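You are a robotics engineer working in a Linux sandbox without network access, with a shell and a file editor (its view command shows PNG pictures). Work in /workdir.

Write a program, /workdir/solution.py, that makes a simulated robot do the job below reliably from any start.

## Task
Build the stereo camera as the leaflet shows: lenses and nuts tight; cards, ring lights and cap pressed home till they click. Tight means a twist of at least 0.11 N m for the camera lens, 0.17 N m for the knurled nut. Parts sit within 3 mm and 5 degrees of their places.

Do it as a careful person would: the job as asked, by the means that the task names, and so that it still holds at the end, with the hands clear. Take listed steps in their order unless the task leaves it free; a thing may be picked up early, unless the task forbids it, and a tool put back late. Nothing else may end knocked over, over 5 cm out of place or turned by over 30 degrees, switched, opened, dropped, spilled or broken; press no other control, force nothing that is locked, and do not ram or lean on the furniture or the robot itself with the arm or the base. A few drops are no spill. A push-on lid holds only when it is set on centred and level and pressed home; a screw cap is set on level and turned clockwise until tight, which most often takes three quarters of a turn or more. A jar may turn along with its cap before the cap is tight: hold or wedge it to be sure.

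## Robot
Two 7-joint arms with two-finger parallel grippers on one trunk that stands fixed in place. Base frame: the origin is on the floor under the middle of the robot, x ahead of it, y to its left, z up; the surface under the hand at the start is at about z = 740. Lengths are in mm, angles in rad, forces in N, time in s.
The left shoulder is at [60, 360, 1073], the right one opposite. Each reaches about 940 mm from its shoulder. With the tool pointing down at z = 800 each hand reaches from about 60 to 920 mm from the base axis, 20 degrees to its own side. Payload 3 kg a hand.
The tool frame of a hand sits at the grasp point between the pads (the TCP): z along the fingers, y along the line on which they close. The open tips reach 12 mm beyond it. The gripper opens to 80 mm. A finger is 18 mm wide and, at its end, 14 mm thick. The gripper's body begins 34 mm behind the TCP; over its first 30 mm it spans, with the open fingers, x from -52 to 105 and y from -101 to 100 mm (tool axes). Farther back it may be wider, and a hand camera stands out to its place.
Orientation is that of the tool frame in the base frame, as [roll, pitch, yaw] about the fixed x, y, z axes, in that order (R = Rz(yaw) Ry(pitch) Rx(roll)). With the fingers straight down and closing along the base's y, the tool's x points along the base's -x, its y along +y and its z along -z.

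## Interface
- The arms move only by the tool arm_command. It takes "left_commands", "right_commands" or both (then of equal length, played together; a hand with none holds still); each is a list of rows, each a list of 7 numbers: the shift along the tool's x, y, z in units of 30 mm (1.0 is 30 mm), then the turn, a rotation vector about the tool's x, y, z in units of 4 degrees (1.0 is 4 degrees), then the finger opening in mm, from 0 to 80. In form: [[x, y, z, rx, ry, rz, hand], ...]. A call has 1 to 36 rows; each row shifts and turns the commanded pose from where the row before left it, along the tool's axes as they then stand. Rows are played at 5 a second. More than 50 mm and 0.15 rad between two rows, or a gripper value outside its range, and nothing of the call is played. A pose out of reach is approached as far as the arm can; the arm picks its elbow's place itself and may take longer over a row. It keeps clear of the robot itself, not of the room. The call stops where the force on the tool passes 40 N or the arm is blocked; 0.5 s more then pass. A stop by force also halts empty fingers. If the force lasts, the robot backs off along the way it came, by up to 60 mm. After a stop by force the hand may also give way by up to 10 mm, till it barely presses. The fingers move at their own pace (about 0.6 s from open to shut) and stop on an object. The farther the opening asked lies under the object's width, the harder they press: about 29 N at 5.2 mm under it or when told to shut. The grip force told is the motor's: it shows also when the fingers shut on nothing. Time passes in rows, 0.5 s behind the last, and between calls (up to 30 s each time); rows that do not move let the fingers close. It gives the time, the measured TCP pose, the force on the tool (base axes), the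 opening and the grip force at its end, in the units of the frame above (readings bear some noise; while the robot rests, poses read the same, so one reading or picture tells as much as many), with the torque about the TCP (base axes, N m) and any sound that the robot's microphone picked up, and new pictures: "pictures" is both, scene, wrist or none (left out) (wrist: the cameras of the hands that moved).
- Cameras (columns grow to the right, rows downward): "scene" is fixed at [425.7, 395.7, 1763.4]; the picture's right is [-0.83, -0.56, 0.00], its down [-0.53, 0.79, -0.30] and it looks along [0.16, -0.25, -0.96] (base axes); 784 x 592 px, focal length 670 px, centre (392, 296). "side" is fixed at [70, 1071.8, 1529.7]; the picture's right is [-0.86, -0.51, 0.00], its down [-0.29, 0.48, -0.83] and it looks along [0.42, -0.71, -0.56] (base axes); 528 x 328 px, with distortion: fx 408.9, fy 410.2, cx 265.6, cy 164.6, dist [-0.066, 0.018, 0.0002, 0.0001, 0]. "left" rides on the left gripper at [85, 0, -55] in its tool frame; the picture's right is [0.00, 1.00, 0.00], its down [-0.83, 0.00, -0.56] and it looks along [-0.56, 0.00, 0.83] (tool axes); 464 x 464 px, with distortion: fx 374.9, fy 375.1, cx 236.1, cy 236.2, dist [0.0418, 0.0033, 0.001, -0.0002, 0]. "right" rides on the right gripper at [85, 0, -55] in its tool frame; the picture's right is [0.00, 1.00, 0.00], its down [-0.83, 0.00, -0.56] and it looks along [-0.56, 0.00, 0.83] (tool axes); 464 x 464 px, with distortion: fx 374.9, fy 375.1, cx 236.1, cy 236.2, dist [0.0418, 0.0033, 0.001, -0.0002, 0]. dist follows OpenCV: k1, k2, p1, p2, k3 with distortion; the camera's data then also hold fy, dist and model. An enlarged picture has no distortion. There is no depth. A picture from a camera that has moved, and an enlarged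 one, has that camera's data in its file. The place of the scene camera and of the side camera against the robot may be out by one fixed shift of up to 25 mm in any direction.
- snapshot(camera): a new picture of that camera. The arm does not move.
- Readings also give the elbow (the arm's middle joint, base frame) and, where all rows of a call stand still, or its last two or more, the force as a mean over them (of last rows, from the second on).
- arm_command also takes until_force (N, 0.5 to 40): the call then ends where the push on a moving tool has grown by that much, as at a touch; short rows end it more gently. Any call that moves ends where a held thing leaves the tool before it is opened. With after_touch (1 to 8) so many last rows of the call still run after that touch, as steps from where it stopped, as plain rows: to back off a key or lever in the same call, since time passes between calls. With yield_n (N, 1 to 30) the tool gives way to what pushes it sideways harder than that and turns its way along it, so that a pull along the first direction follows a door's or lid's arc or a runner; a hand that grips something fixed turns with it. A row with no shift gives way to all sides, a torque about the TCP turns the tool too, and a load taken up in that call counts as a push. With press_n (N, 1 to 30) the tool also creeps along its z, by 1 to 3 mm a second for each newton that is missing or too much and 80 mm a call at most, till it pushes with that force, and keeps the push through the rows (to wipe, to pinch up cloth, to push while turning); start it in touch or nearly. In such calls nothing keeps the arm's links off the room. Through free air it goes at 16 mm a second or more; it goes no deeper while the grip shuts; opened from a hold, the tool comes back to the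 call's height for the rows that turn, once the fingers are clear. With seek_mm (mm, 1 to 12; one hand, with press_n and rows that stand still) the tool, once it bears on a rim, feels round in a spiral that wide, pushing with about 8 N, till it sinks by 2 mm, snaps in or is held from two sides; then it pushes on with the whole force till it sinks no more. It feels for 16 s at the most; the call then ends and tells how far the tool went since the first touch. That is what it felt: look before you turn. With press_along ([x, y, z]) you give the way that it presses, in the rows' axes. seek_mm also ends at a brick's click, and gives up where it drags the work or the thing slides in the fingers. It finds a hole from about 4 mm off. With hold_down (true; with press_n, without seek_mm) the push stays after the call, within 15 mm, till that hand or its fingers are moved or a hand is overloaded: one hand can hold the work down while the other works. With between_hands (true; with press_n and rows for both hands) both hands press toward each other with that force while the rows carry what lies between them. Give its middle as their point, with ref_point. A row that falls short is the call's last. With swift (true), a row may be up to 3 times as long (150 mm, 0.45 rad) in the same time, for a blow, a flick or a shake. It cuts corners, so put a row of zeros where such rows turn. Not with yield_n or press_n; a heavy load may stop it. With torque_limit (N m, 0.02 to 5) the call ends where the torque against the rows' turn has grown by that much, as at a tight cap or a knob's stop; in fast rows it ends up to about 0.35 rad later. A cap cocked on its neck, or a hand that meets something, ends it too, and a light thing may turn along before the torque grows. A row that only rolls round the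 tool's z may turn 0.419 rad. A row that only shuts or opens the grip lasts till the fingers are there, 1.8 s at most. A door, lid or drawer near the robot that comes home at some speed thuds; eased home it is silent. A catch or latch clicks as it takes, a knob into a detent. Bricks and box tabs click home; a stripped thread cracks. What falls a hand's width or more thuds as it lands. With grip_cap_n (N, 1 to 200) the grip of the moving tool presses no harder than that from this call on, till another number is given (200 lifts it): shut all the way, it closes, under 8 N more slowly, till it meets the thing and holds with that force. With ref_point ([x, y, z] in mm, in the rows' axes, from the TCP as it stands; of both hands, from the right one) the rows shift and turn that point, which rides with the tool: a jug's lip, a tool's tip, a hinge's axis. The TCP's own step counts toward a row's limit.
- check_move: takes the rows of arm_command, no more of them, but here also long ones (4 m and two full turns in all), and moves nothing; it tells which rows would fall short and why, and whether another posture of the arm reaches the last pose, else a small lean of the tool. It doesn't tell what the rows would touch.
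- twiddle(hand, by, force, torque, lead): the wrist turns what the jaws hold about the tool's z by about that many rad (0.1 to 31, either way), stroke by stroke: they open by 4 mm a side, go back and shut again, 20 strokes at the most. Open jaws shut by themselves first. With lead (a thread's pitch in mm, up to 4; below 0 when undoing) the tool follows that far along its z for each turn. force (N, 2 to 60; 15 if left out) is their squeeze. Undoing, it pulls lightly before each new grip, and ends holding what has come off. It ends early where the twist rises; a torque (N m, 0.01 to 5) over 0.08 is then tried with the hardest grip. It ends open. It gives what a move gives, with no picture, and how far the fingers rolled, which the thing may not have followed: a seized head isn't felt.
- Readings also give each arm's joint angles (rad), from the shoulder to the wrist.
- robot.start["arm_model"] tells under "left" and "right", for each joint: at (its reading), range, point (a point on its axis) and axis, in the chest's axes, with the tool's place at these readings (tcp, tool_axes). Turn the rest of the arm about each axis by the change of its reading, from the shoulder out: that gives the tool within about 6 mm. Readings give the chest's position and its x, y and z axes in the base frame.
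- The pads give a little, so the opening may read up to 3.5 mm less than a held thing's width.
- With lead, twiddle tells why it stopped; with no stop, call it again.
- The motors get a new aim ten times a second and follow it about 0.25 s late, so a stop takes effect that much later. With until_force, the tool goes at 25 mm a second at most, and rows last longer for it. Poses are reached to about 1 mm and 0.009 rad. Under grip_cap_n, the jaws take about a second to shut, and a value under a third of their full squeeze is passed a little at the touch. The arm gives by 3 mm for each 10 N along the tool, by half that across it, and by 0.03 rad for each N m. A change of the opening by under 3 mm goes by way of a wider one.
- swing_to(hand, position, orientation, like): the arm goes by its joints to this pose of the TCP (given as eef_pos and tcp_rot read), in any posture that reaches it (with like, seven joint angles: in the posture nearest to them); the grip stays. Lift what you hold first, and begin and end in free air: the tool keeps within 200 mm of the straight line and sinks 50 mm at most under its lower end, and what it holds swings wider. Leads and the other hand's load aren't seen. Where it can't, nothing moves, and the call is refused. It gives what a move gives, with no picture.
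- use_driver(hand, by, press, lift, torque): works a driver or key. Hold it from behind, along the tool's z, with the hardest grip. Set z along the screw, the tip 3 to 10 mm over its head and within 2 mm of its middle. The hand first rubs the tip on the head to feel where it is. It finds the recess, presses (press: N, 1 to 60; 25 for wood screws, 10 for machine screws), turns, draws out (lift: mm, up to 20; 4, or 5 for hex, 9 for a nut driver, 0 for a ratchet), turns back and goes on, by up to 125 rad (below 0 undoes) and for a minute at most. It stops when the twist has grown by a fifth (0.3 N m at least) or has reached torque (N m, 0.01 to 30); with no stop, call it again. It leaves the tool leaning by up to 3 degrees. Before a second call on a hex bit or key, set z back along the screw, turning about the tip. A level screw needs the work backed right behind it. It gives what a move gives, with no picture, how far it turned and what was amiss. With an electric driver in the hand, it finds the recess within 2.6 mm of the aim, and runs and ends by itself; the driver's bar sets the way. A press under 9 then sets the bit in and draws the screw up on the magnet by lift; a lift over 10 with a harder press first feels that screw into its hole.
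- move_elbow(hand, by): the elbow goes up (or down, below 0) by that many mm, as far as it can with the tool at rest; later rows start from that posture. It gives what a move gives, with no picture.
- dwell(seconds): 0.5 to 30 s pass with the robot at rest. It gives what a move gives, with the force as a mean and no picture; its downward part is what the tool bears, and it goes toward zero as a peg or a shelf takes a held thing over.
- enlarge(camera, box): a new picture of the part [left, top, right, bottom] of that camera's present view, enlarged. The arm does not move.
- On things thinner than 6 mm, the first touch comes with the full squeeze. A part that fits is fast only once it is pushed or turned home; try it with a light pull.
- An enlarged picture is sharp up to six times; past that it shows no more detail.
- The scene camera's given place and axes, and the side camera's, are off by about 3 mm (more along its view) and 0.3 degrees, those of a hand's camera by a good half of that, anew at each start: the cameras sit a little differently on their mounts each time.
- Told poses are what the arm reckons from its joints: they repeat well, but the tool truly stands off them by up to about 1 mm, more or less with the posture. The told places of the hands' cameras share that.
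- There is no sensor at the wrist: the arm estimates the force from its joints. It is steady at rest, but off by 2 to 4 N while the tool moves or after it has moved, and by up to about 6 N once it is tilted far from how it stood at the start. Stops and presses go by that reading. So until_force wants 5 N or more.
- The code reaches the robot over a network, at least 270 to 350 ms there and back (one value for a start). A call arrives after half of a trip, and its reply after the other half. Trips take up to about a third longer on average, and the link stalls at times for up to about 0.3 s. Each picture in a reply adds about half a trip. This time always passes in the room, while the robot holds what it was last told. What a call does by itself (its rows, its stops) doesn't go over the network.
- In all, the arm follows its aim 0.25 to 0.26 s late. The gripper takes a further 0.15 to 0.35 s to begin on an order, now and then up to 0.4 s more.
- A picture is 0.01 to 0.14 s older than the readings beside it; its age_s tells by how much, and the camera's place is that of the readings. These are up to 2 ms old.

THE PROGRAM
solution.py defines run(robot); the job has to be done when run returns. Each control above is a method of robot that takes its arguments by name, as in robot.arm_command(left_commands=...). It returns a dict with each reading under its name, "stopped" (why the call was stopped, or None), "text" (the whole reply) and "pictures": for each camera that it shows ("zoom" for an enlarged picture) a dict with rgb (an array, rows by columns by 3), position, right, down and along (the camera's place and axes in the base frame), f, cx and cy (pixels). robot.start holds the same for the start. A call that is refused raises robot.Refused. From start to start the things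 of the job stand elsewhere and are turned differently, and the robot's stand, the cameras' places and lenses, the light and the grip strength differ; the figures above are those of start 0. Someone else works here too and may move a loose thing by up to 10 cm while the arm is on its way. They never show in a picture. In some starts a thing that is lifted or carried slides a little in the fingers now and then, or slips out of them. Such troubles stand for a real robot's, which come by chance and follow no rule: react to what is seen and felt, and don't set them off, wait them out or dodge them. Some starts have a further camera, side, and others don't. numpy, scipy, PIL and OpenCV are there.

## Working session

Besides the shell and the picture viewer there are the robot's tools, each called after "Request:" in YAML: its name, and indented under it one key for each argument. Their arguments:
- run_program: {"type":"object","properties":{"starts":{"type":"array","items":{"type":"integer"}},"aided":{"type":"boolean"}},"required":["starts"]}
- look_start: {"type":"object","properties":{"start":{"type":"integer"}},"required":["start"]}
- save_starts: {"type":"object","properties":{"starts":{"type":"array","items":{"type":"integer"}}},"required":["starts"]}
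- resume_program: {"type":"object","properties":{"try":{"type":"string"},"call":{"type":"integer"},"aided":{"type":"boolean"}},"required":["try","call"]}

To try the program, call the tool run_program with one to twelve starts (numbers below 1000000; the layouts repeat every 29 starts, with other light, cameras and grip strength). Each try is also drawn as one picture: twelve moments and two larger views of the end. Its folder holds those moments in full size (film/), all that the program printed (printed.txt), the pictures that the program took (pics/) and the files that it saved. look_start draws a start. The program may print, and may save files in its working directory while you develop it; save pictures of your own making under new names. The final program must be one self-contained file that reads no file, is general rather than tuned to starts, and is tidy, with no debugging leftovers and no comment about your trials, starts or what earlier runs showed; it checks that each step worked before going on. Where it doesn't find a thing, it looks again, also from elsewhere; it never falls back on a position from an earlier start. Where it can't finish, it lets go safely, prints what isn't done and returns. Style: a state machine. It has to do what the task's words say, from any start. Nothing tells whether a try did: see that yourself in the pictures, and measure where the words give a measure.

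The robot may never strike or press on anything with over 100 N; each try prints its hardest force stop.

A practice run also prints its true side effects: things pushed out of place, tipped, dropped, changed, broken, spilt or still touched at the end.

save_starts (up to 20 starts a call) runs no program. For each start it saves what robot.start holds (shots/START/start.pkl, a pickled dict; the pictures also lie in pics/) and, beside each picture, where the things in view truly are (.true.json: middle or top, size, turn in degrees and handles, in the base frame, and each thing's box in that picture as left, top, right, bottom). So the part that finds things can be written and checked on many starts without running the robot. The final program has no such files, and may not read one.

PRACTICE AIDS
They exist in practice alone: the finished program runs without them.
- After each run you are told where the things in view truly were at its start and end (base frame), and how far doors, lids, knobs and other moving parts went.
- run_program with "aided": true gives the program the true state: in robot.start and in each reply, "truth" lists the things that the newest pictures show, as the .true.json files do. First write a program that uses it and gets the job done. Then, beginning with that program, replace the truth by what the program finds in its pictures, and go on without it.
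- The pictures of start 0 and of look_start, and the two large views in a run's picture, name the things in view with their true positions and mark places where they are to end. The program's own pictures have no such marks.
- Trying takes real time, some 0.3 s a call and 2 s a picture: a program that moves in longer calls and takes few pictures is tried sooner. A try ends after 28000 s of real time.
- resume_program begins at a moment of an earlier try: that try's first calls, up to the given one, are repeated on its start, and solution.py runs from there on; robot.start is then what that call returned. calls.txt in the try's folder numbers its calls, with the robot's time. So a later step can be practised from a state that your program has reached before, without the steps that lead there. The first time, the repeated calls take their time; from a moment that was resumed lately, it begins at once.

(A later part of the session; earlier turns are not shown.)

```bash
cd /workdir && cat src/f_build.py; cat src/z_debug.py
```

```text
# ---------------------------------------------------------------------------------------------
# The state machine
# ---------------------------------------------------------------------------------------------

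SEARCH_ORDER = ('hood', 'leaflet', 'green card', 'blue card', 'holder', 'ring light', 'projector',
                'cube', 'filter', 'cap', 'nut', 'lens')
HOLDER_FLOOR = TABLE + 5
CLEAR_HEIGHT = TABLE + 92       # above any loose part
MOST_SETBACKS = 3               # for one step

# Where the hands look from, as [x, y, z, yaw, tilt]: first from the robot's side, then from others.
FIRST_VIEWS = {'left': [(620, 480, 1150, 0, 20), (740, 300, 1100, 0, 0), (620, 180, 1150, 0, 20)],
               'right': [(620, -340, 1150, 0, 20), (740, -160, 1100, 0, 0), (620, -100, 1150, 0, 20)]}
OTHER_VIEWS = {'left': [(720, 620, 1060, 30, 15), (790, 380, 1060, -90, 15), (770, 160, 1060, -90, 15),
                        (520, 200, 1060, -90, 25)],
               'right': [(720, -400, 1060, -30, 15), (790, -300, 1060, 90, 15), (770, -130, 1060, 90, 15),
                         (520, -150, 1060, 90, 25)]}


class Builder:
    """Works through the leaflet. Each state is a method that returns the next one."""

    def __init__(self, robot):
        self.robot = robot
        self.arms = [Arm(robot, 'left'), Arm(robot, 'right')]
        self.base, self.mounted, self.loose, self.fixtures = None, [], [], {}
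        self.tabletop = None
        self.move = None
        self.setbacks, self.failed = 0, []
        self.watchful, self.stale = True, False

    def run(self):
        state = self.survey
        while state:
            try:
                state = state()
            except (Setback, self.robot.Refused) as trouble:
                print(f'Setback: {trouble}')
                self.setbacks += 1
                state = self.recover if self.setbacks <= MOST_SETBACKS + 3 else None
        for kind, _ in STEPS[len(self.mounted):]:
            print(f'Not done: {kind}')

    @property
    def assembly(self):
        return [self.base] + self.mounted if self.base else []

    @property
    def scene(self):
        return self.assembly + self.loose + list(self.fixtures.values())

    def seat(self):
        """Where the part of the present step belongs, judged from the part that takes it."""
        kind, along = step = STEPS[len(self.mounted)]
        seat = nominal_seat(self.base, step)
        host = self.host(seat)
        seat.position[:2] = host.to_room([0 if host.kind == 'cube' else along, 0, 0])[:2]
        return seat

    def host(self, seat):
        return min((thing for thing in self.assembly if thing.kind == SEATINGS[seat.kind].host),
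                   key=lambda thing: np.linalg.norm(thing.position - seat.position))

    # ----- Getting about -----

    def clear_height(self, arm, poses):
        """The least height of the TCP at which hand and load clear everything at these poses."""
        load = [arm.load.outline(10.0)] if arm.load else []
        points = np.vstack([BODY_POINTS, finger_points(round(arm.opening))] + load)
        poses = np.array([at_height(pose, 0) for pose in poses])
        return max(16 - Ground(self.scene).headroom(poses, points, 18).min(),
                   CLEAR_HEIGHT - TABLE - Ground([]).headroom(poses, points, 2).min())

    def travel(self, arm, goal):
        """Takes a hand over everything to a pose, or as far down toward it as is clear."""
        for other in self.arms:
            if other is not arm or arm.is_wound and not arm.load:
                self.park(other)
        self.cross(arm, np.array(goal, float))

    def cross(self, arm, goal):
        pace = STEADY if arm.load and arm.load.kind in ('hood', 'base') else SWIFT
        goal = arm.drawn_in([at_height(goal, max(goal[2], self.clear_height(arm, [goal])))])[0]
        start, change = arm.pose, goal - arm.pose
        count = int(max(np.linalg.norm(change[:2]) / pace[0], np.linalg.norm(change[3:]) / pace[1])) + 1
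        path = np.linspace(at_height(start, max(start[2], CLEAR_HEIGHT)), goal, 3 * count + 1)
        path[:, 2] = np.maximum(path[:, 2], self.clear_height(arm, arm.drawn_in(path)))
        if path[0, 2] > start[2] + 1:
            arm.to_height(path[0, 2], STEADY).wait()
        for pose in arm.drawn_in(path[3::3]):
            arm.to(pose, (1.4 * pace[0], pace[1] + 0.1) if pace is SWIFT else pace)
        if path[-1, 2] > goal[2] + 1:
            arm.wait().to(goal, STEADY)
        arm.wait().play(swift=pace is SWIFT)
        if np.abs(arm.measured - goal).max() > 3:
            arm.to(goal).wait().play()
        if np.abs(arm.measured - goal).max() > 6:
            raise Setback(f'the {arm.side} arm fell short')

    def park(self, arm):
        rest = np.array([420, 570 * arm.sign, 1040, 0, 0, 0])
        if np.abs(arm.pose - rest).max() > 10:
            with suppress(Setback):
                self.cross(arm, rest)
        if arm.is_wound or np.abs(arm.pose - rest).max() > 10:
            arm.to_height(max(arm.pose[2], rest[2])).play()
            arm.unwind(rest)

    # ----- Looking -----

    def observe(self, arm):
        """Takes a picture, and notes if it shows something near the hand that is not on the map."""
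        view = arm.look()
        if self.watchful:
            survey = Survey([view])
            for thing in self.scene + ([arm.held] if arm.load else []):
                survey.explain(thing, 10.0)
            strange = survey.share(set(HUES) - {'table', 'blue'}, TABLE + 10) > 0.8
            near = np.linalg.norm(GRID - arm.pose[:2], axis=2) < 220
            strange = (strange & near & self.tabletop).astype(np.uint8)
            self.stale |= bool(cv2.erode(strange, np.ones((4, 4), np.uint8)).any())
        return view

    def locate_assembly(self, view, seat, load=()):
        """Fits what is built so far, above all around a seat."""
        scene = self.scene + list(load)
        group = [thing.placed(thing.position, thing.axes) for thing in self.assembly]
        rest = [thing for thing in scene if thing not in self.assembly]
        fit([view], group, rest, on_table(self.base, 4, 1.0), focus=seat.position)
        rise = slide(Z, 0.7)
        score, count = fit([view], group, rest, on_table(self.base, 1, 0.5) + [rise], False, seat.position)
        if score < 0.3 or count < 60:
            raise Setback('the base is not where it was')
        self.base, self.mounted = group[0], group[1:]
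        host = self.host(seat)
        if host is not self.base:
            ways = [slide(X, 0.4), slide(Y, 0.4), swivel(Z, 0.2)]
            fit([view], [host], self.assembly + rest, ways, False, seat.position)

    def measure_load(self, arm, view):
        """Fits the held part, to learn how it lies in the fingers."""
        along, across, _ = turn(Z, arm.pose[3]).T
        firm = [slide(along, 0.8), slide(across, 0.7), slide(Z, 0.4), swivel(across, 0.3)]
        slipped = [slide(along, 4), slide(Z, 5), swivel(across, 6), slide(across, 0.7)]
        tries = []
        for ways, handicap in ((firm, 0.0), (slipped, 0.1)):
            part = arm.held
            ways = ways + ([] if part.looks_round else [swivel(Z, 0.5)])
            tries.append((fit([view], [part], self.scene, ways)[0] - handicap, part))
        score, part = max(tries, key=lambda item: item[0])
        if score > 0.3:
            arm.note_load(part, arm.measured)

    def search(self, views):
        """Finds the base and all parts still to be fitted. Tells whether none is missing."""
        survey = Survey(views)
        self.tabletop = survey.tabletop if self.tabletop is None else self.tabletop
        wanted = [kind for kind, _ in STEPS[len(self.mounted):]]
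        self.loose = []
        if not self.find_assembly(survey):
            return False
        for thing in self.assembly:
            survey.explain(thing)
        for kind in SEARCH_ORDER:
            if kind in ('leaflet', 'holder'):
                self.find_fixture(survey, kind)
                continue
            model = standing(kind, 0, 0, 0, HOLDER_FLOOR if 'card' in kind else TABLE)
            for sure, thing in survey.find(model, wanted.count(kind), self.scene):
                if sure > 0.28:
                    self.loose.append(thing)
                    survey.explain(thing)
        return len(self.loose) == len(wanted)

    def find_assembly(self, survey):
        if self.mounted:
            group = self.assembly
            view = survey.best_view(self.base, self.loose)
            if fit([view], group, [], on_table(self.base, 5, 2))[0] > 0.45:
                return True
        anchor = next((thing for thing in self.mounted if thing.kind == 'hood'), self.base)
        model = standing(anchor.kind, 0, 0, 0, anchor.position[2]) if anchor else standing('base', 0, 0)
        found = [thing for sure, thing in survey.find(model, 1, []) if sure > 0.4]
        if found and self.mounted:
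            twist = swivel(Z, wrap(found[0].yaw - anchor.yaw, SYMMETRY[anchor.kind]))
            twist[:2] = (found[0].position - anchor.position)[:2]
            pivot = anchor.position
            for thing in self.assembly:
                thing.shift(twist, pivot)
        elif found:
            self.base = found[0]
        return bool(found)

    def find_fixture(self, survey, kind):
        """Notes the leaflet, or the holder that the cards stand in."""
        cards = [thing.position[:2] for thing in self.loose if 'card' in thing.kind]
        if kind not in self.fixtures:
            if kind == 'leaflet' and (board := survey.leaflet()):
                self.fixtures[kind] = board
            if kind == 'holder' and len(cards) == 2 and 45 < np.linalg.norm(cards[1] - cards[0]) < 75:
                yaw = np.degrees(np.arctan2(*(cards[1] - cards[0])[::-1]))
                self.fixtures[kind] = standing(kind, *np.mean(cards, 0), yaw)
        if kind in self.fixtures:
            survey.explain(self.fixtures[kind], 4.0)

    # ----- States -----

    def survey(self):
        views = []
        for places in (FIRST_VIEWS, OTHER_VIEWS):
            for arm in self.arms:
                for place in places[arm.side]:
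                    self.travel(arm, [*place, 0])
                    views.append(arm.look())
            if self.search(views):
                break
        self.stale = False
        if not self.base:
            raise Setback('the base is nowhere to be seen')
        return self.calibrate

    def calibrate(self):
        """Each hand looks at the base from three sides to learn how its camera sits."""
        for arm in self.arms[::-1]:
            if arm.mount is None:
                views = []
                for twist in (0, 80, -80):
                    yaw = arm.bearing(self.base.position) + twist
                    self.travel(arm, [*self.base.position[:2], 900, yaw, 0, 0])
                    views.append(self.observe(arm))
                mount, score, misfit = calibrate(views, self.base, self.scene)
                if score < 0.3 or misfit > 0.9:
                    raise Setback('the base is not where it was')
                arm.mount = mount
        return self.choose

    def choose(self):
        if len(self.mounted) == len(STEPS):
            return self.finish
        if self.stale:
            self.watchful = False
            return self.survey
        others = self.assembly + list(self.fixtures.values())
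        planner = Planner(self.arms, self.loose, others, self.tabletop, self.failed)
        self.move = planner.next_move(self.base, self.seat(), not self.mounted)
        if not self.move:
            raise Setback(f'there is no way to fetch a {self.seat().kind}')
        return self.sight if self.move.is_step and self.move.part.kind == 'hood' else self.approach

    def sight(self):
        """The hood hides the base from the hand that holds it, so that hand looks beforehand."""
        arm = self.move.arm
        self.travel(arm, at_height(self.move.place, 900))
        self.locate_assembly(self.observe(arm), self.move.target)
        self.move.target = self.seat()
        return self.approach

    def approach(self):
        move, arm = self.move, self.move.arm
        arm.opening = move.grip.wide
        self.travel(arm, at_height(move.pick, move.pick[2] + (90 if move.part.kind == 'hood' else 60)))
        view = self.observe(arm)
        part = move.part.placed(move.part.position, move.part.axes)
        others = [thing for thing in self.scene if thing is not move.part]
        score, count = fit([view], [part], others, on_table(part, 4, 2 if part.bounds.half[0] > 100 else 5))
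        if score < 0.4 or count < 25:
            raise Setback(f'the {part.kind} is not where it was')
        if self.stale:
            return self.choose
        move.pick = move.grip.pose(part, move.pick[3] + wrap(part.yaw - move.part.yaw), move.pick[4])
        move.part.position, move.part.axes = part.position, part.axes
        return self.grasp

    def grasp(self):
        move, arm = self.move, self.move.arm
        if not arm.reaches([at_height(move.pick, arm.pose[2]), move.pick]):
            self.failed.append((arm, move.pick))
            raise Setback(f'the {move.part.kind} is out of reach this way')
        arm.to_over(move.pick, move.part.middle[2] + move.part.bounds.half[2] + 20 - move.pick[2])
        if arm.to(move.pick, GUARDED).play(until_force=10) and arm.pose[2] > move.pick[2] + 2:
            self.failed.append((arm, move.pick))
            raise Setback(f'the hand met something above the {move.part.kind}')
        arm.grip(0).wait().play(grip_cap_n=200)
        if not arm.grips(move.grip.width):
            self.failed.append((arm, move.pick))
            raise Setback(f'the fingers missed the {move.part.kind}')
        arm.note_load(move.part, move.pick)
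        if move.part is self.base:
            self.base = None
        else:
            self.loose.remove(move.part)
        arm.to_height(arm.pose[2] + 14, (7, 2))
        return self.carry

    def carry(self):
        move, arm = self.move, self.move.arm
        self.travel(arm, move.place)
        self.check_hold(arm)
        view = self.observe(arm)
        self.measure_load(arm, view)
        if move.is_step and arm.load.kind != 'hood':
            self.locate_assembly(view, move.target, [arm.held])
            move.target = self.seat()
        return self.set_down

    def check_hold(self, arm):
        if not arm.grips(self.move.grip.width):
            raise Setback(f'the {arm.load.kind} has left the fingers')

    def set_down(self):
        """Lowers the part by touch, and feels for the opening if it lands on the rim."""
        move, arm = self.move, self.move.arm
        kind = move.part.kind
        seating = SEATINGS[kind] if move.is_step or 'card' in kind else Seating(0, 0, 4)
        goal = arm.pose_for(move.target, move.place)
        goal[2] += THREADS[kind].travel if move.is_step and kind in THREADS else 0
        arm.clicked = False
        arm.to_over(goal, 70 if kind == 'hood' else seating.depth + 18)
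        if not arm.to(at_height(goal, goal[2] + seating.depth + 6), GUARDED).play(until_force=9):
            arm.to(at_height(arm.pose + goal - arm.measured, arm.pose[2] - 2), CREEP)
        for force in (6, 12):
            arm.to_height(goal[2] - 0.3 * force - 3, CREEP).play(until_force=force)
            if arm.pose[2] - goal[2] < seating.entered:
                break
        else:
            if move.is_step:
                arm.wait(3).play(press_n=9, seek_mm=3)
        self.check_hold(arm)
        if arm.measured[2] - goal[2] > seating.entered + (1.5 if kind in THREADS else 0):
            raise Setback(f'the {kind} does not go in')
        if move.is_step and kind in THREADS:
            return self.start_thread
        return self.press if move.is_step and seating.clicks else self.release

    def press(self):
        arm = self.move.arm
        home = arm.pose_for(self.move.target, arm.pose)[2]
        arm.load = None
        arm.to_height(home - 8, CREEP).play(until_force=18)
        return self.release

    def start_thread(self):
        """Turns the part under a light push, swaying a little so that it finds the thread."""
        arm, thread = self.move.arm, THREADS[self.move.part.kind]
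        start, centre = arm.pose, arm.held.position
        for index, angle in enumerate(np.linspace(0, thread.stroke, 7)[1:]):
            sway = 0.8 * (index < 5) * np.array([np.cos(2.2 * index), np.sin(2.2 * index), 0, 0, 0, 0])
            arm.to(turned_about(start, centre, -angle) + sway, (5, 8))
        arm.play(press_n=4)
        self.check_hold(arm)
        self.move.target.position[:2], arm.load = arm.held.position[:2], None
        return self.ratchet if thread.tilt else self.spin

    def spin(self):
        """Screws a part home with the wrist alone."""
        arm, thread = self.move.arm, THREADS[self.move.part.kind]
        for _ in range(3):
            if arm.twiddle(by=12, force=15, torque=thread.torque, lead=thread.pitch):
                return self.release
        raise Setback(f'the {self.move.part.kind} does not get tight')

    def ratchet(self):
        """Screws a part home in short strokes of a leaning hand, which clears the hood."""
        move, arm = self.move, self.move.arm
        thread = THREADS[move.part.kind]
        end = at_height(arm.pose, move.grip.pose(move.target, 0, thread.tilt)[2] + thread.travel - 1)

        def swing(angles):
            for angle in angles:
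                arm.to(turned_about(end, move.target.position, angle), (30, 21))

        back = np.linspace(0, thread.stroke, 5)
        arm.grip(move.grip.loose).to(end).play()
        for _ in range(int(360 * thread.travel / thread.pitch / thread.stroke / 3)):
            for _ in range(3):
                swing(back[1:])
                arm.grip(move.grip.width - 3.4)
                swing(back[-2::-1])
                arm.wait().grip(move.grip.loose)
            arm.play(swift=True)
        firm_stops = 0
        for _ in range(14):
            swing(back[1:])
            arm.wait().play(swift=True)
            arm.grip(0).wait().play(grip_cap_n=31)
            if not arm.grips(move.grip.width):
                break
            swing(np.linspace(thread.stroke, 0, 20)[1:])
            stopped = arm.wait().play(torque_limit=thread.torque)
            firm_stops += stopped and arm.pose[3] - end[3] > 0.3 * thread.stroke
            arm.grip(move.grip.loose).play()
            if firm_stops == 2:
                return self.release
            back = np.linspace(arm.pose[3] - end[3], thread.stroke, 5)
        raise Setback(f'the {move.part.kind} does not get tight')

    def release(self):
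        move, arm = self.move, self.move.arm
        part = arm.held if arm.load else move.target
        arm.grip(max(move.grip.loose, arm.opening)).wait()
        arm.load = None
        arm.to_height(arm.pose[2] + 24, (8, 2))
        if move.is_step:
            return self.push_home if SEATINGS[part.kind].clicks and not arm.clicked else self.inspect
        part = standing(part.kind, *part.position[:2], part.yaw, move.target.position[2])
        if part.kind == 'base':
            self.base = part
        else:
            self.loose.append(part)
        self.cross(arm, arm.pose)
        return self.choose

    def push_home(self):
        """Presses on a part with the fingertips, where the grip was too weak to make it click."""
        move, arm = self.move, self.move.arm
        top = move.target.outline()[:, 2].max()
        touch = np.r_[move.target.position[:2], top + 12, arm.pose[3], move.place[4], 0]
        arm.to_height(top + 35).grip(move.grip.width - 24).to(at_height(touch, top + 35)).play()
        arm.to_height(touch[2] - 12, CREEP).play(until_force=30)
        arm.to_height(top + 35, (8, 2))
        return self.inspect

    def inspect(self):
        """Looks whether the part sits where it should."""
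        move, arm = self.move, self.move.arm
        self.loose.append(move.target)
        self.cross(arm, at_height(move.place, move.place[2] + (95 if move.part.kind == 'hood' else 60)))
        view = self.observe(arm)
        self.loose.remove(move.target)
        if move.part.kind != 'hood':
            self.locate_assembly(view, move.target, [move.target])
        part = self.seat()
        _, across, _ = turn(Z, arm.pose[3]).T
        score, _ = fit([view], [part], self.scene, [slide(Z, 3), slide(across, 1)])
        gap = part.position[2] - self.seat().position[2]
        if score < 0.4 or abs(gap) > 2.2:
            raise Setback(f'the {part.kind} does not sit in its place')
        self.mounted.append(self.seat())
        self.setbacks, self.failed, self.watchful = 0, [], True
        return self.choose

    def recover(self):
        """Tries again with what is still held, or puts it back and looks the table over."""
        move = self.move
        for arm in self.arms:
            arm.rows, arm.pose = [], arm.measured
            if arm.load and arm.grips(move.grip.width) and self.setbacks <= MOST_SETBACKS:
                arm.to_height(arm.pose[2] + 15, (5, 2))
                if self.setbacks % 3 == 0 or arm.load.kind == 'hood':
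                    self.move = Move(arm, move.grip, move.part, move.pick, move.part, move.pick, 0, False)
                    self.stale = True
                return self.carry
            arm.load = None
            if arm.opening < arm.reading('grip_width') + 4:
                arm.grip(arm.reading('grip_width') + 8).wait()
            arm.to_height(max(arm.pose[2], self.clear_height(arm, [arm.pose])), (15, 2)).play()
        return self.survey if self.setbacks <= MOST_SETBACKS else self.finish

    def finish(self):
        for arm in self.arms:
            self.park(arm)


def run(robot):
    Builder(robot).run()


# ===== development hooks =====
import pickle, time, traceback
LOG = open('log.txt', 'w')
CALLS = [0]
TRUTH = {}
NAME = {'camera base': 'base', 'camera cube': 'cube', 'pattern projector': 'projector', 'camera hood': 'hood', 'lens filter': 'filter', 'image card': 'green card', 'power card': 'blue card', 'camera lens': 'lens', 'knurled nut': 'nut', 'ring light': 'ring light', 'projector cap': 'cap'}
VIEWS = []
def log(*a):
    LOG.write(' '.join(str(np.round(x, 2).tolist()) if isinstance(x, (np.ndarray, float, np.floating)) else str(x) for x in a) + '\n'); LOG.flush()
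class Spy:
    def __init__(s, r): s.r = r; s.start = r.start; s.Refused = r.Refused; s.last = r.start
    def __getattr__(s, name):
        def call(**k):
            out = getattr(s.r, name)(**k); CALLS[0] += 1
            if 't' in out: s.last = out
            if out.get('truth'): TRUTH['now'] = out['truth']
            if name == 'arm_command':
                h = 'left' if 'left_commands' in k else 'right'
                log('   .', CALLS[0], out['t'], h[0], len(k[h + '_commands']), {a[:5]: b for a, b in k.items() if 'comm' not in a and a not in ('swift', 'press_along')} or '', out[h + '_eef_pos'], 'F', out[h + '_wrist_force'], 'Tz', out[h + '_wrist_torque'][2], 'w', out[h + '_grip_width'], out[h + '_grip_force'], 'q', np.round(out[h + '_joint angles'], 1).tolist(),
                    [l[:150].replace('the force on the tool changed by as much as was asked', 'force') for l in out['text'].split('\n') if l and not l.startswith(('left_', 'right_', 'chest', 't:', 'left joints', 'right joints'))] or '')
            if name == 'swing_to': log('   swing', CALLS[0], out['t'], k['hand'], out[k['hand'] + '_eef_pos'], out[k['hand'] + '_joint angles'], out['stopped'])
            if name == 'twiddle': log('   . twiddle', CALLS[0], out['t'], out['fingers rolled'], out['strokes'], out['stopped'], out[k['hand'] + '_eef_pos'])
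            if name == 'check_move' and 'would fall short' in out['text']: log('   check', out['text'][:400])
            return out
        return call
def truth_near(thing):
    c = [t for t in TRUTH.get('now', []) if NAME.get(t['name']) == thing.kind]
    if not c: return ''
    t = min(c, key=lambda t: np.linalg.norm(np.array(t['centre']) - thing.middle))
    return 'truth %s yaw %s tilt %s foot %s' % (t['centre'], t['yaw'], t['tilt'], t['foot_top_z'][0])
_fit = fit
def fit(views, group, scene, ways, search=True, focus=None):
    p, a = group[0].position.copy(), group[0].axes.copy()
    r = _fit(views, group, scene, ways, search, focus)
    import sys
    who = sys._getframe(1).f_code.co_name
    if who not in ('confirm', 'calibrate'):
        g = group[0]
        log('      fit', who, g.kind, len(group), 'score %.2f n %d' % r, 'moved', g.position - p, Rotation.from_matrix(g.axes @ a.T).as_rotvec(degrees=True), 'at', g.position, round(g.yaw, 1), truth_near(g))
    return r
_look = Arm.look
def look(s):
    v = _look(s); VIEWS.append((CALLS[0], s.side, v.rgb, v.focal, v.centre, v.eye.copy(), v.axes.copy(), s.measured, float(s.reading('grip_width')), TRUTH.get('now')))
    log('   look', len(VIEWS) - 1, s.measured)
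    return v
Arm.look = look
def wrap_state(name):
    f = getattr(Builder, name)
    def g(s):
        log('==', name, s.robot.last['t'], len(s.mounted))
        t0 = time.process_time()
        try: r = f(s)
        except Exception as e:
            if 'no way' in str(e): s.setbacks = 99
            log('!!', name, type(e).__name__, e, '' if isinstance(e, Setback) else traceback.format_exc()); raise
        if name == 'choose' and s.move and r.__name__ in ('sight', 'approach'):
            m = s.move; log('   plan', m.arm.side, m.part.kind, 'step' if m.is_step else 'relocate', m.grip.width, m.pick, '->', m.place, 'cost', m.cost, 'cpu', time.process_time() - t0)
        if name == 'survey': log('   found', [(t.kind[:5], *t.position[:2].round().astype(int).tolist(), round(t.yaw)) for t in s.scene])
        if name == 'calibrate': log('   mounts', *[np.r_[a.mount[:3], np.degrees(a.mount[3:])] for a in s.arms])
        if s.stale: log('   STALE')
        return r
    g.__name__ = name
    setattr(Builder, name, g)
for n in STATES_TO_LOG: wrap_state(n)
def run(robot):
    b = Builder(Spy(robot))
    try: b.run()
    finally:
        log('end', b.robot.last['t'], len(b.mounted))
        pickle.dump([(v[0], v[1], cv2.imencode('.png', v[2])[1]) + v[3:] for v in VIEWS], open('views.pkl', 'wb'))
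```

```bash
cd /workdir && cat ed.py t10.py t5.py t7.py drops.py fake.py exp_drop.py
```

```text
def sub(f,a,b):
    f=f if '/' in f or f.endswith('.py') or f.endswith('.sh') else [p for p in __import__('glob').glob('/workdir/src/*.py') if f in p][0]
    s=open(f).read(); assert s.count(a)==1,(f,a,s.count(a)); open(f,'w').write(s.replace(a,b))
def between(f,a,b,new):
    f=[p for p in __import__('glob').glob('/workdir/src/*.py') if f in p][0]
    s=open(f).read(); i=s.index(a); j=s.index(b,i) if b else len(s); open(f,'w').write(s[:i]+new+s[j:])
"""planner test: a part of each kind in each attitude at random places"""
from t5 import *
def one(s):
    rng=np.random.default_rng(s); st=pickle.load(open('/workdir/shots/0/start.pkl','rb')); arms=[Arm(Fake(st),h) for h in ('left','right')]
    T=layout(s); base=[t for t in T if t.kind=='base'][0]; hood=[t for t in T if t.kind=='hood'][0]
    fixed=[standing('holder',*np.mean([t.position[:2] for t in T if 'card' in t.kind],0),90),leaflet_board(*LEAF.get(s,((max(915,hood.position[0]+85,*[t.position[0]+75 for t in T if abs(t.position[1]-hood.position[1])<230]),hood.position[1]),0)),420)]
    top=(GRID[...,0]>min(t.position[0] for t in T)-30)&(GRID[...,1]>-520)&(GRID[...,1]<760)
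    for n in rng.choice(15,int(sys.argv[1]),replace=False):
        loose=[t for t in T if t is not base]; mounted=[]
        for k,step in enumerate(STEPS[:n+1]):
            p=[t for t in loose if t.kind==step[0]][0]; loose.remove(p)
            if k<n: mounted.append(nominal_seat(base,step))
        seat=nominal_seat(base,STEPS[n]); G=Ground(loose+[base]+mounted+fixed); up=[X,Y,-Z][rng.integers(3)] if p.kind not in('hood','filter') else Y
        while 1:
            f=rng.random(); xy=p.position[:2]*f+(1-f)*seat.position[:2]+rng.normal(size=2)*50
            q=standing(p.kind,*xy,rng.uniform(0,360)); q=resting(q,q.axes@up)
            if G.above(q.outline(3)*[1,1,0]+[0,0,740.5],2).min()>0 and xy[0]>top.any(1).argmax()*4+350: break
        loose.append(q); out=[]; t0=time.time()
        for k in range(6):
            m=Planner(arms,loose,[base]+mounted+fixed,top,[]).next_move(base,seat,False)
            if m is None: out.append('FAIL'); break
            out.append('%s:%s w%d t%d>%d r%d d%d q%d%s'%(m.arm.side[0],m.part.kind[:4],m.width,m.pick[4],m.place[4],m.pick[5],np.linalg.norm((m.place-m.pick)[:2]),quarters(m.target.axes[2]),' STEP' if m.is_step else ''))
            if m.is_step: break
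            loose.remove(m.part); loose.append(m.target)
        print(s,p.kind,up.astype(int),xy.round(),'%.0fs'%(time.time()-t0),' | '.join(out),flush=True)
if __name__=='__main__':
    import multiprocessing as mp
    mp.Pool(2).map(one,list(map(int,sys.argv[2:])),1)
from dev import *
import json
class Fake:
    def __init__(s,st): s.start=st
def layout(s):
    T={}
    for f in glob.glob(f'/workdir/shots/{s}/pics/*.true.json'):
        for t in json.load(open(f))['things']: T[(t['name'],tuple(t['centre']))]=t
    return [from_truth(t) for t in T.values()]
LEAF={1:((932,224),16),2:((919,268),-1),3:((927,118),6),4:((985,66),-4),6:((923,102),-4),8:((898,-149),-15),11:((1015,-6),-6)}
def simulate(s,things=None,verbose=True):
    st=pickle.load(open(f'/workdir/shots/0/start.pkl','rb')); arms=[Arm(Fake(st),h) for h in ('left','right')]
    T=things or layout(s); base=[t for t in T if t.kind=='base'][0]; loose=[t for t in T if t is not base]
    fixed=[standing('holder',*np.mean([t.position[:2] for t in T if 'card' in t.kind],0),90)]
    hood=[t for t in T if t.kind=='hood'][0]
    fixed.append(leaflet_board(*LEAF.get(s,((max(915,hood.position[0]+85,*[t.position[0]+75 for t in T if abs(t.position[1]-hood.position[1])<230]),hood.position[1]),0)),420))
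    top=(GRID[...,0]>base.position[0]*0+min(t.position[0] for t in T)-30)&(GRID[...,1]>-520)&(GRID[...,1]<760)
    mounted=[]; out=[]; t0=time.time(); ok=True
    for step in STEPS:
        for k in range(4):
            P=Planner(arms,loose,[base]+mounted+fixed,top,[])
            m=P.next_move(base,nominal_seat(base,step),not mounted)
            if m is None: out.append('FAIL '+step[0]); ok=False; break
            tag=m.arm.side[0].upper()+':'+m.part.kind[:4]+('' if m.is_step else '>(%d,%d,%d)'%(*m.target.position[:2],m.target.yaw))+(' t%d'%m.pick[4] if m.pick[4] else '')+(' KNOB' if m.width!=GRIPS[m.part.kind][0].width else '')+(' c%.0f'%m.cost if m.cost>(9 if m.is_step else 20) else '')
            out.append(tag) if not m.is_step or m.cost>9 else None
            if m.part is base: base=m.target; continue
            loose.remove(m.part)
            if m.is_step: mounted.append(m.target); break
            loose.append(m.target)
        if m is None or not m.is_step: ok=False; break
    if verbose or not ok: print(s,'%.0fs'%(time.time()-t0),'; '.join(out),flush=True)
    return ok
if __name__=='__main__':
    for s in map(int,sys.argv[1:]): simulate(s)
"""identify benchmark on the dropped parts"""
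from drops import *
def rough(t):
    k=NAME[t['name']]; m=standing(k,0,0); R=turn(Z,t['yaw'])@turn(Y,t['tilt'])
    return m.placed(np.array(t['centre'])-R@m.bounds.centre,R)
def one(s):
    sv,C,D,V=cases(s); rng=np.random.default_rng(s); out=[]
    base=[from_truth(t) for v in sv for t in v.truth if t['name']=='camera base'][:1]
    known=[(t,from_truth(t)) for t,_ in C if t['tilt']==0]
    base+=[Thing(k,p,a,[Solid('slate' if k=='holder' else 'white',False,c,h,np.zeros(2)) for c,h in so]) for k,(p,a,so) in D['fixtures'].items()]
    for t,vs in C:
        c=np.array(t['centre']); k=NAME[t['name']]
        if np.linalg.norm(vs[0].pose[:2]-c[:2])>40 or (len(sys.argv)>1 and not any(a in k for a in sys.argv[1:])): continue
        scene=base+[o for tt,o in known if tt is not t]
        g=standing(k,*(c[:2]+rng.normal(size=2)*7),t['yaw'] if k=='hood' else 0); t0=time.time()
        vs=sorted(sv,key=lambda v:np.linalg.norm(v.project(c)[0]-v.centre))[:3] if k=='hood' else vs
        sure,th=identify(g,vs,scene,D['tabletop']); err=np.linalg.norm(th.middle-c); lean=th.lean
        if k=='filter': lean=min(lean,180-lean); tt=min(t['tilt'],180-t['tilt'])
        else: tt=t['tilt']
        bad=err>2.5 or abs(lean-tt)>5
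        out.append((k,sure,err,bad,time.time()-t0))
        if bad or sure<.5:
            print(s,k,'true',t['centre'],t['tilt'],'got',th.middle.round(1),int(th.lean),'sure %.2f'%sure,'BAD' if bad else '',flush=True)
            cv2.imwrite('/tmp/bad_%d_%s_%d.png'%(s,k[:4],c[0]),np.hstack([crop(v,th,scene,r=70,k=1) for v in vs]))
    return out
if __name__=='__main__':
    import os,multiprocessing as mp
    os.system('rm -f /tmp/bad_*.png')
    R=sum(mp.Pool(2).map(one,RUNS,1),[])
    for k in sorted({r[0] for r in R}):
        a=np.array([r[1:] for r in R if r[0]==k],float); print('%-11s n %2d bad %d sure min %.2f med %.2f err med %.1f max %.1f t %.1f'%(k,len(a),a[:,2].sum(),a[:,0].min(),np.median(a[:,0]),np.median(a[:,1]),a[:,1].max(),a[:,3].mean()))
from crop import *
RUNS=[0,2,3,4,5,6,10,11,13,14,15,16]
def cases(s):
    V=load('018_start%d'%s); D=pickle.load(open('runs/018_start%d/tags.pkl'%s,'rb'))
    sv=[V[i] for i,t in D['tags'] if t=='survey']; C=[]
    rest=[(i,t) for i,t in D['tags'] if t!='survey']
    for k in range(0,len(rest),3): C.append((rest[k][1],[V[i] for i,_ in rest[k:k+3]]))
    return sv,C,D,V
if __name__=='__main__':
    import collections
    G=collections.defaultdict(list)
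    for s in RUNS:
        sv,C,D,V=cases(s)
        for t,vs in C:
            v=vs[0]; p=v.project(np.array(t['centre']))[0]
            im=cv2.getRectSubPix(v.rgb[:,:,::-1].copy(),(130,130),tuple(map(float,p)))
            cv2.putText(im,'%d t%d z%d'%(s,t['tilt'],t['foot_top_z'][0]-740),(2,12),0,.42,(0,255,255),1)
            G[NAME[t['name']].split()[-1]].append((t['tilt'],im))
    for k,l in G.items(): print(k,sorted(a for a,_ in l))
    pickle.dump(dict(G),open('/tmp/G.pkl','wb'))
    def pick(k,n):
        l=sorted(G[k],key=lambda x:x[0]); return [l[int(i)][1] for i in np.linspace(0,len(l)-1,n)]
    mont(sum([pick(k,9) for k in ('filter','light','cap','nut','lens','cube')],[]),'v/m.png',9,1.25)
"""Offline stand-in for the robot: kinematics, crude contact, own renderer. Smoke tests only."""
import sys,os,pickle,json,glob,runpy,numpy as np,cv2
from scipy.spatial.transform import Rotation
os.makedirs('/tmp/fk%s'%sys.argv[1],exist_ok=True); os.chdir('/tmp/fk%s'%sys.argv[1])
M=runpy.run_path('/workdir/solution.py'); globals().update({k:v for k,v in M.items() if not k.startswith('__')})
class Robot:
    class Refused(Exception): pass
    def __init__(s,n,events=''):
        T={}
        for f in glob.glob(f'/workdir/shots/{n}/pics/*.true.json'):
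            for t in json.load(open(f))['things']: T[(t['name'],tuple(t['centre']))]=t
        s.things=[standing(NAME[t['name']],*t['centre'][:2],t['yaw'],t['foot_top_z'][0]) for t in T.values()]
        hood=s.get('hood')
        s.fixed=[standing('holder',*np.mean([t.position[:2] for t in s.things if 'card' in t.kind],0),90),
                 leaflet_board((max(925,hood.position[0]+95,*[t.position[0]+80 for t in s.things if abs(t.position[1]-hood.position[1])<230]),hood.position[1]),0,410)]
        s.start=pickle.load(open('/workdir/shots/0/start.pkl','rb')); s.t=0; s.events=events.split(','); s.seated=[]
        s.p={h:np.array(s.start[h+'_eef_pos']) for h in('left','right')}; s.R={h:tool_axes(np.zeros(6)) for h in s.p}
        s.w={h:80. for h in s.p}; s.held={h:None for h in s.p}; s.tz=0; s.picks=0
    def get(s,k): return [t for t in s.things if t.kind==k][0]
    def support(s,t):
        b=s.get('base')
        for st in STEPS:
            if st[0]==t.kind and t is not b:
                q=nominal_seat(b,st)
                if np.linalg.norm(q.position[:2]-t.position[:2])<2: return q.position[2]+(THREADS[t.kind].travel if t.kind in THREADS else 0),True
        if 'card' in t.kind and s.fixed[0].distance(np.array([[*t.position[:2],742]]))[0]<0: return 745,False
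        g=Ground([o for o in s.things+s.fixed if o is not t]); return g.heights[g.cells(t.outline())].max(),False
    def q7(s,h):
        sh=np.array([60,360 if h=='left' else -360]); b=np.degrees(np.arctan2(*(s.p[h][:2]-sh)[::-1]))
        y=pose_from(s.p[h],s.R[h],b-(45 if h=='left' else -45))[3]; return float(np.radians(b-y))
    def twiddle(s,hand,**k):
        t=s.held[hand]; s.t+=40; t.position[2]=TABLE+SEATINGS[t.kind].height; s.held[hand]=None; s.w[hand]=45
        r=s.reply('stopped: the twist at the wrist rose to the torque asked for'); r['fingers rolled']=1; r['strokes']=1; return r
    def reply(s,stopped=None,text=''):
        r={'stopped':stopped,'text':text,'t':round(s.t,1)}
        for h in s.p:
            r.update({h+'_eef_pos':s.p[h].round(1).tolist(),h+'_tcp_rot':Rotation.from_matrix(s.R[h]).as_euler('xyz').round(3).tolist(),h+'_grip_width':s.w[h],h+'_grip_force':25*bool(s.held[h]),h+'_joint angles':[0]*6+[s.q7(h)],h+'_wrist_force':[0,0,0],h+'_wrist_torque':[0,0,s.tz]})
        return r
    def arm_command(s,left_commands=None,right_commands=None,swift=False,**k):
        h='left' if left_commands else 'right'; rows=left_commands or right_commands; s.t+=.9
        assert len(rows)<=36 and not(swift and 'press_n' in k); json.dumps([rows,k])
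        for r in rows:
            d,a=np.linalg.norm(r[:3])*30,np.radians(np.linalg.norm(r[3:6])*4); m=3 if swift else 1
            if d>50*m or a>.15*m: raise AssertionError('row too long %s'%r)
        for r in rows:
            s.t+=.2; p0,R0=s.p[h],s.R[h]; s.p[h]=p0+R0@np.array(r[:3])*30; s.R[h]=R0@Rotation.from_rotvec(np.array(r[3:6])*4,degrees=True).as_matrix()
            t=s.held[h]
            if t and r[6]>s.w[h]:
                s.held[h]=None; s.tz=0
                if t not in s.seated:
                    t.position[2],ok=s.support(t)
                    if ok: s.seated.append(t)
                t=None
            if not t:
                for o in s.things:
                    for g in GRIPS[o.kind]:
                        e=(o.position+[0,0,g.tips+13]-s.p[h])
                        if np.linalg.norm(e[:2])<6 and abs(e[2])<(9 if o.kind=='nut' else 4) and r[6]<g.width<=s.w[h]:
                            s.held[h]=o; s.w[h]=g.width; s.picks+=o not in s.seated; s.t+=.6
                if not s.held[h]: s.w[h]=r[6]
                for ev in s.events:
                    if ev.startswith('move:'):
                        o=s.get(ev[5:])
                        if np.linalg.norm(o.middle-s.p[h])<200: o.position=o.position+[-20,-75,0]; s.events.remove(ev); log('FAKE moved',ev)
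            elif t in s.seated:
                if t.kind in THREADS:
                    t.spun=getattr(t,'spun',0)-Rotation.from_matrix(s.R[h]@R0.T).as_rotvec(degrees=True)[2]; th=THREADS[t.kind]
                    deg=360*th.travel/th.pitch; t.position[2]=TABLE+SEATINGS[t.kind].height+th.travel*max(0,1-t.spun/deg)
                    if t.spun>deg and 'torque_limit' in k: return s.reply('the torque grew by the amount asked')
            else:
                D=s.R[h]@R0.T; t.position=s.p[h]+D@(t.position-p0); t.axes=D@t.axes
                if 'drop:%d'%s.picks in s.events and t.position[2]>790:
                    s.events.remove('drop:%d'%s.picks); t.position[2]=s.support(t)[0]; s.held[h]=None; s.w[h]=0; log('FAKE dropped'); return s.reply('the held thing left the tool')
                if s.p[h][2]<p0[2]-.01:
                    z,ok=s.support(t)
                    if t.position[2]<z:
                        s.p[h][2]+=z-t.position[2]; t.position[2]=z
                        return s.reply('force asked','heard: snap' if ok and k.get('until_force',0)>12 else '')
        return s.reply()
    def check_move(s,**k): return {'text':'fine'}
    def dwell(s,seconds): s.t+=seconds; return s.reply()
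    def enlarge(s,camera,box):
        h=camera; R=s.R[h]; s.t+=.5
        pic=dict(rgb=np.zeros((464,464,3),np.uint8),f=375.,cx=232.,cy=232.,position=s.p[h]+R@[85,0,-55],right=R@[0,1,0],down=R@unit(np.array([-.83,0,-.56])),along=R@unit(np.array([-.56,0,.83])))
        v=View(pic,Thing('hand',s.p[h],R,fingers(s.w[h]))); px=np.dstack(np.meshgrid(np.arange(464.),np.arange(464.))).reshape(-1,2)
        c,d=v.render(px,s.things+s.fixed); P=v.eye+v.rays(px)*d[:,None]
        c[(c==0)&((P[:,0]<390)|(P[:,1]<-560)|(P[:,1]>830))]=COLOURS.index('grey')
        pic['rgb']=cv2.GaussianBlur(np.array(list(PALETTE.values()),np.uint8)[c].reshape(464,464,3),(0,0),.6)
        return {'pictures':{'zoom':pic},'text':'','stopped':None}
r=Robot(int(sys.argv[1]),sys.argv[2] if len(sys.argv)>2 else ''); M['run'](r)
print('seated',len(r.seated),'t',r.t)

def run(robot):
    """development only: makes tipped parts by letting them fall, then photographs them"""
    b = Builder(Spy(robot)); rng = np.random.default_rng(int(abs(robot.start['right_eef_pos'][1]) * 100) + int(robot.start['pictures']['scene']['rgb'].sum()) % 1000)
    tags = []
    try:
        b.survey(); b.calibrate(); b.watchful = False
        parts = [p for p in b.loose if p.kind != 'hood' or rng.random() < .4]
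        parts.sort(key=lambda p: (p.kind == 'hood', p.position[1] > 100, rng.random()))
        places = []
        for part in parts:
            try:
                P = Planner(b.arms, b.loose, b.assembly + list(b.fixtures.values()), b.tabletop, [])
                g = Ground([t for t in b.scene if t is not part]); grip = GRIPS[part.kind][0]
                c = [(cost, a, pose) for a in b.arms for cost, pose in P.holds(a, grip, part, g, 'pick').values()]
                if not c: continue
                cost, arm, pick = min(c, key=lambda x: x[0])
                b.move = Move(arm, grip, part, pick, part, pick, 0, False)
                b.approach(); b.grasp()
                room = g.elbow_room(b.tabletop); spots = GRID[::5, ::5][b.tabletop[::5, ::5]]
                d = np.linalg.norm(spots - arm.shoulder[:2], axis=1); r = room[g.cells(spots)]
                for p in places: r = np.minimum(r, np.linalg.norm(spots - p, axis=1) - 20)
                edge = Ground([]).elbow_room(b.tabletop)[g.cells(spots)]
                ok = (d > 480) & (d < 740) & (edge > 90) & (r > (45 if rng.random() < .7 else 5))
                spot = spots[ok][rng.integers(ok.sum())] if ok.any() else part.position[:2]
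                if rng.random() < .12 and np.linalg.norm(b.base.position[:2] - arm.shoulder[:2]) < 740: spot = b.base.to_room([rng.uniform(-130, 130), rng.uniform(-30, 30), 0])[:2]
                places.append(spot)
                tilt = rng.choice([30, 70, 100, 115]) if part.kind != 'hood' else rng.choice([30, 60])
                goal = np.array([*spot, 860, arm.bearing(spot) - arm.sign * 165, tilt, 0])
                b.travel(arm, at_height(np.r_[goal[:4], 0, 0], 900))
                goal[2] = b.clear_height(arm, np.linspace(arm.pose, goal, 8))
                arm.to_height(max(goal[2], arm.pose[2])).to(at_height(goal, max(goal[2], arm.pose[2]))).to(goal).wait().play()
                log('   drop', part.kind, goal, arm.measured)
                arm.load = None; arm.grip(80).wait(2).to(np.r_[goal[:2], goal[2] + 30, goal[3], 0, 0]).play()
            except (Setback, robot.Refused) as e:
                log('!!', part.kind, e)
                if part in b.loose: b.loose.remove(part)
                for a in b.arms:
                    a.rows = []; a.load = None; a.take_bearings(); a.grip(80).wait().to_height(max(a.pose[2], 950)).play()
        log('DROPPED', CALLS[0], len(VIEWS))
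        T = {}
        for places in (FIRST_VIEWS, OTHER_VIEWS):
            for arm in b.arms:
                for place in places[arm.side]:
                    try: b.travel(arm, [*place, 0])
                    except Setback as e: log('!!', e)
                    arm.look(); tags.append((len(VIEWS) - 1, 'survey'))
                    for t in TRUTH['now']: T[(t['name'], tuple(np.round(np.array(t['centre']) / 3)))] = t
        T = [t for t in T.values() if t['name'] in NAME]
        b.loose = [Thing('x', np.array([*t['centre'][:2], TABLE]), turn(Z, t['yaw']), [block('grey', *((t['size'][0], 90) if t['size'][0] > 100 else (60, 60)), 0, t['foot_top_z'][1] - TABLE)]) for t in T]
        T = [t for t in T if t['name'] != 'camera base' and t['centre'][2] > 700]
        T.sort(key=lambda t: -t['centre'][1])
        for t in T:
            log('   thing', t)
            c = np.array(t['centre']) + [*rng.normal(size=2) * 4, 0]
            arm = min(b.arms, key=lambda a: np.linalg.norm(a.shoulder - c))
            for twist in (0, 75, -75):
                try: b.travel(arm, [*c[:2], c[2] + (130 if t['size'][0] > 100 else 75), arm.bearing(c) + twist, 0, 0])
                except Setback as e: log('!!', e)
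                arm.look(); tags.append((len(VIEWS) - 1, t))
    except Exception: log(traceback.format_exc())
    finally:
        log('end', b.robot.last['t'])
        pickle.dump([(v[0], v[1], cv2.imencode('.png', v[2])[1]) + v[3:] for v in VIEWS], open('views.pkl', 'wb'))
        pickle.dump(dict(tags=tags, fixtures={k: (t.position, t.axes, [(s.centre, s.half) for s in t.solids]) for k, t in b.fixtures.items()}, tabletop=b.tabletop), open('tags.pkl', 'wb'))
```

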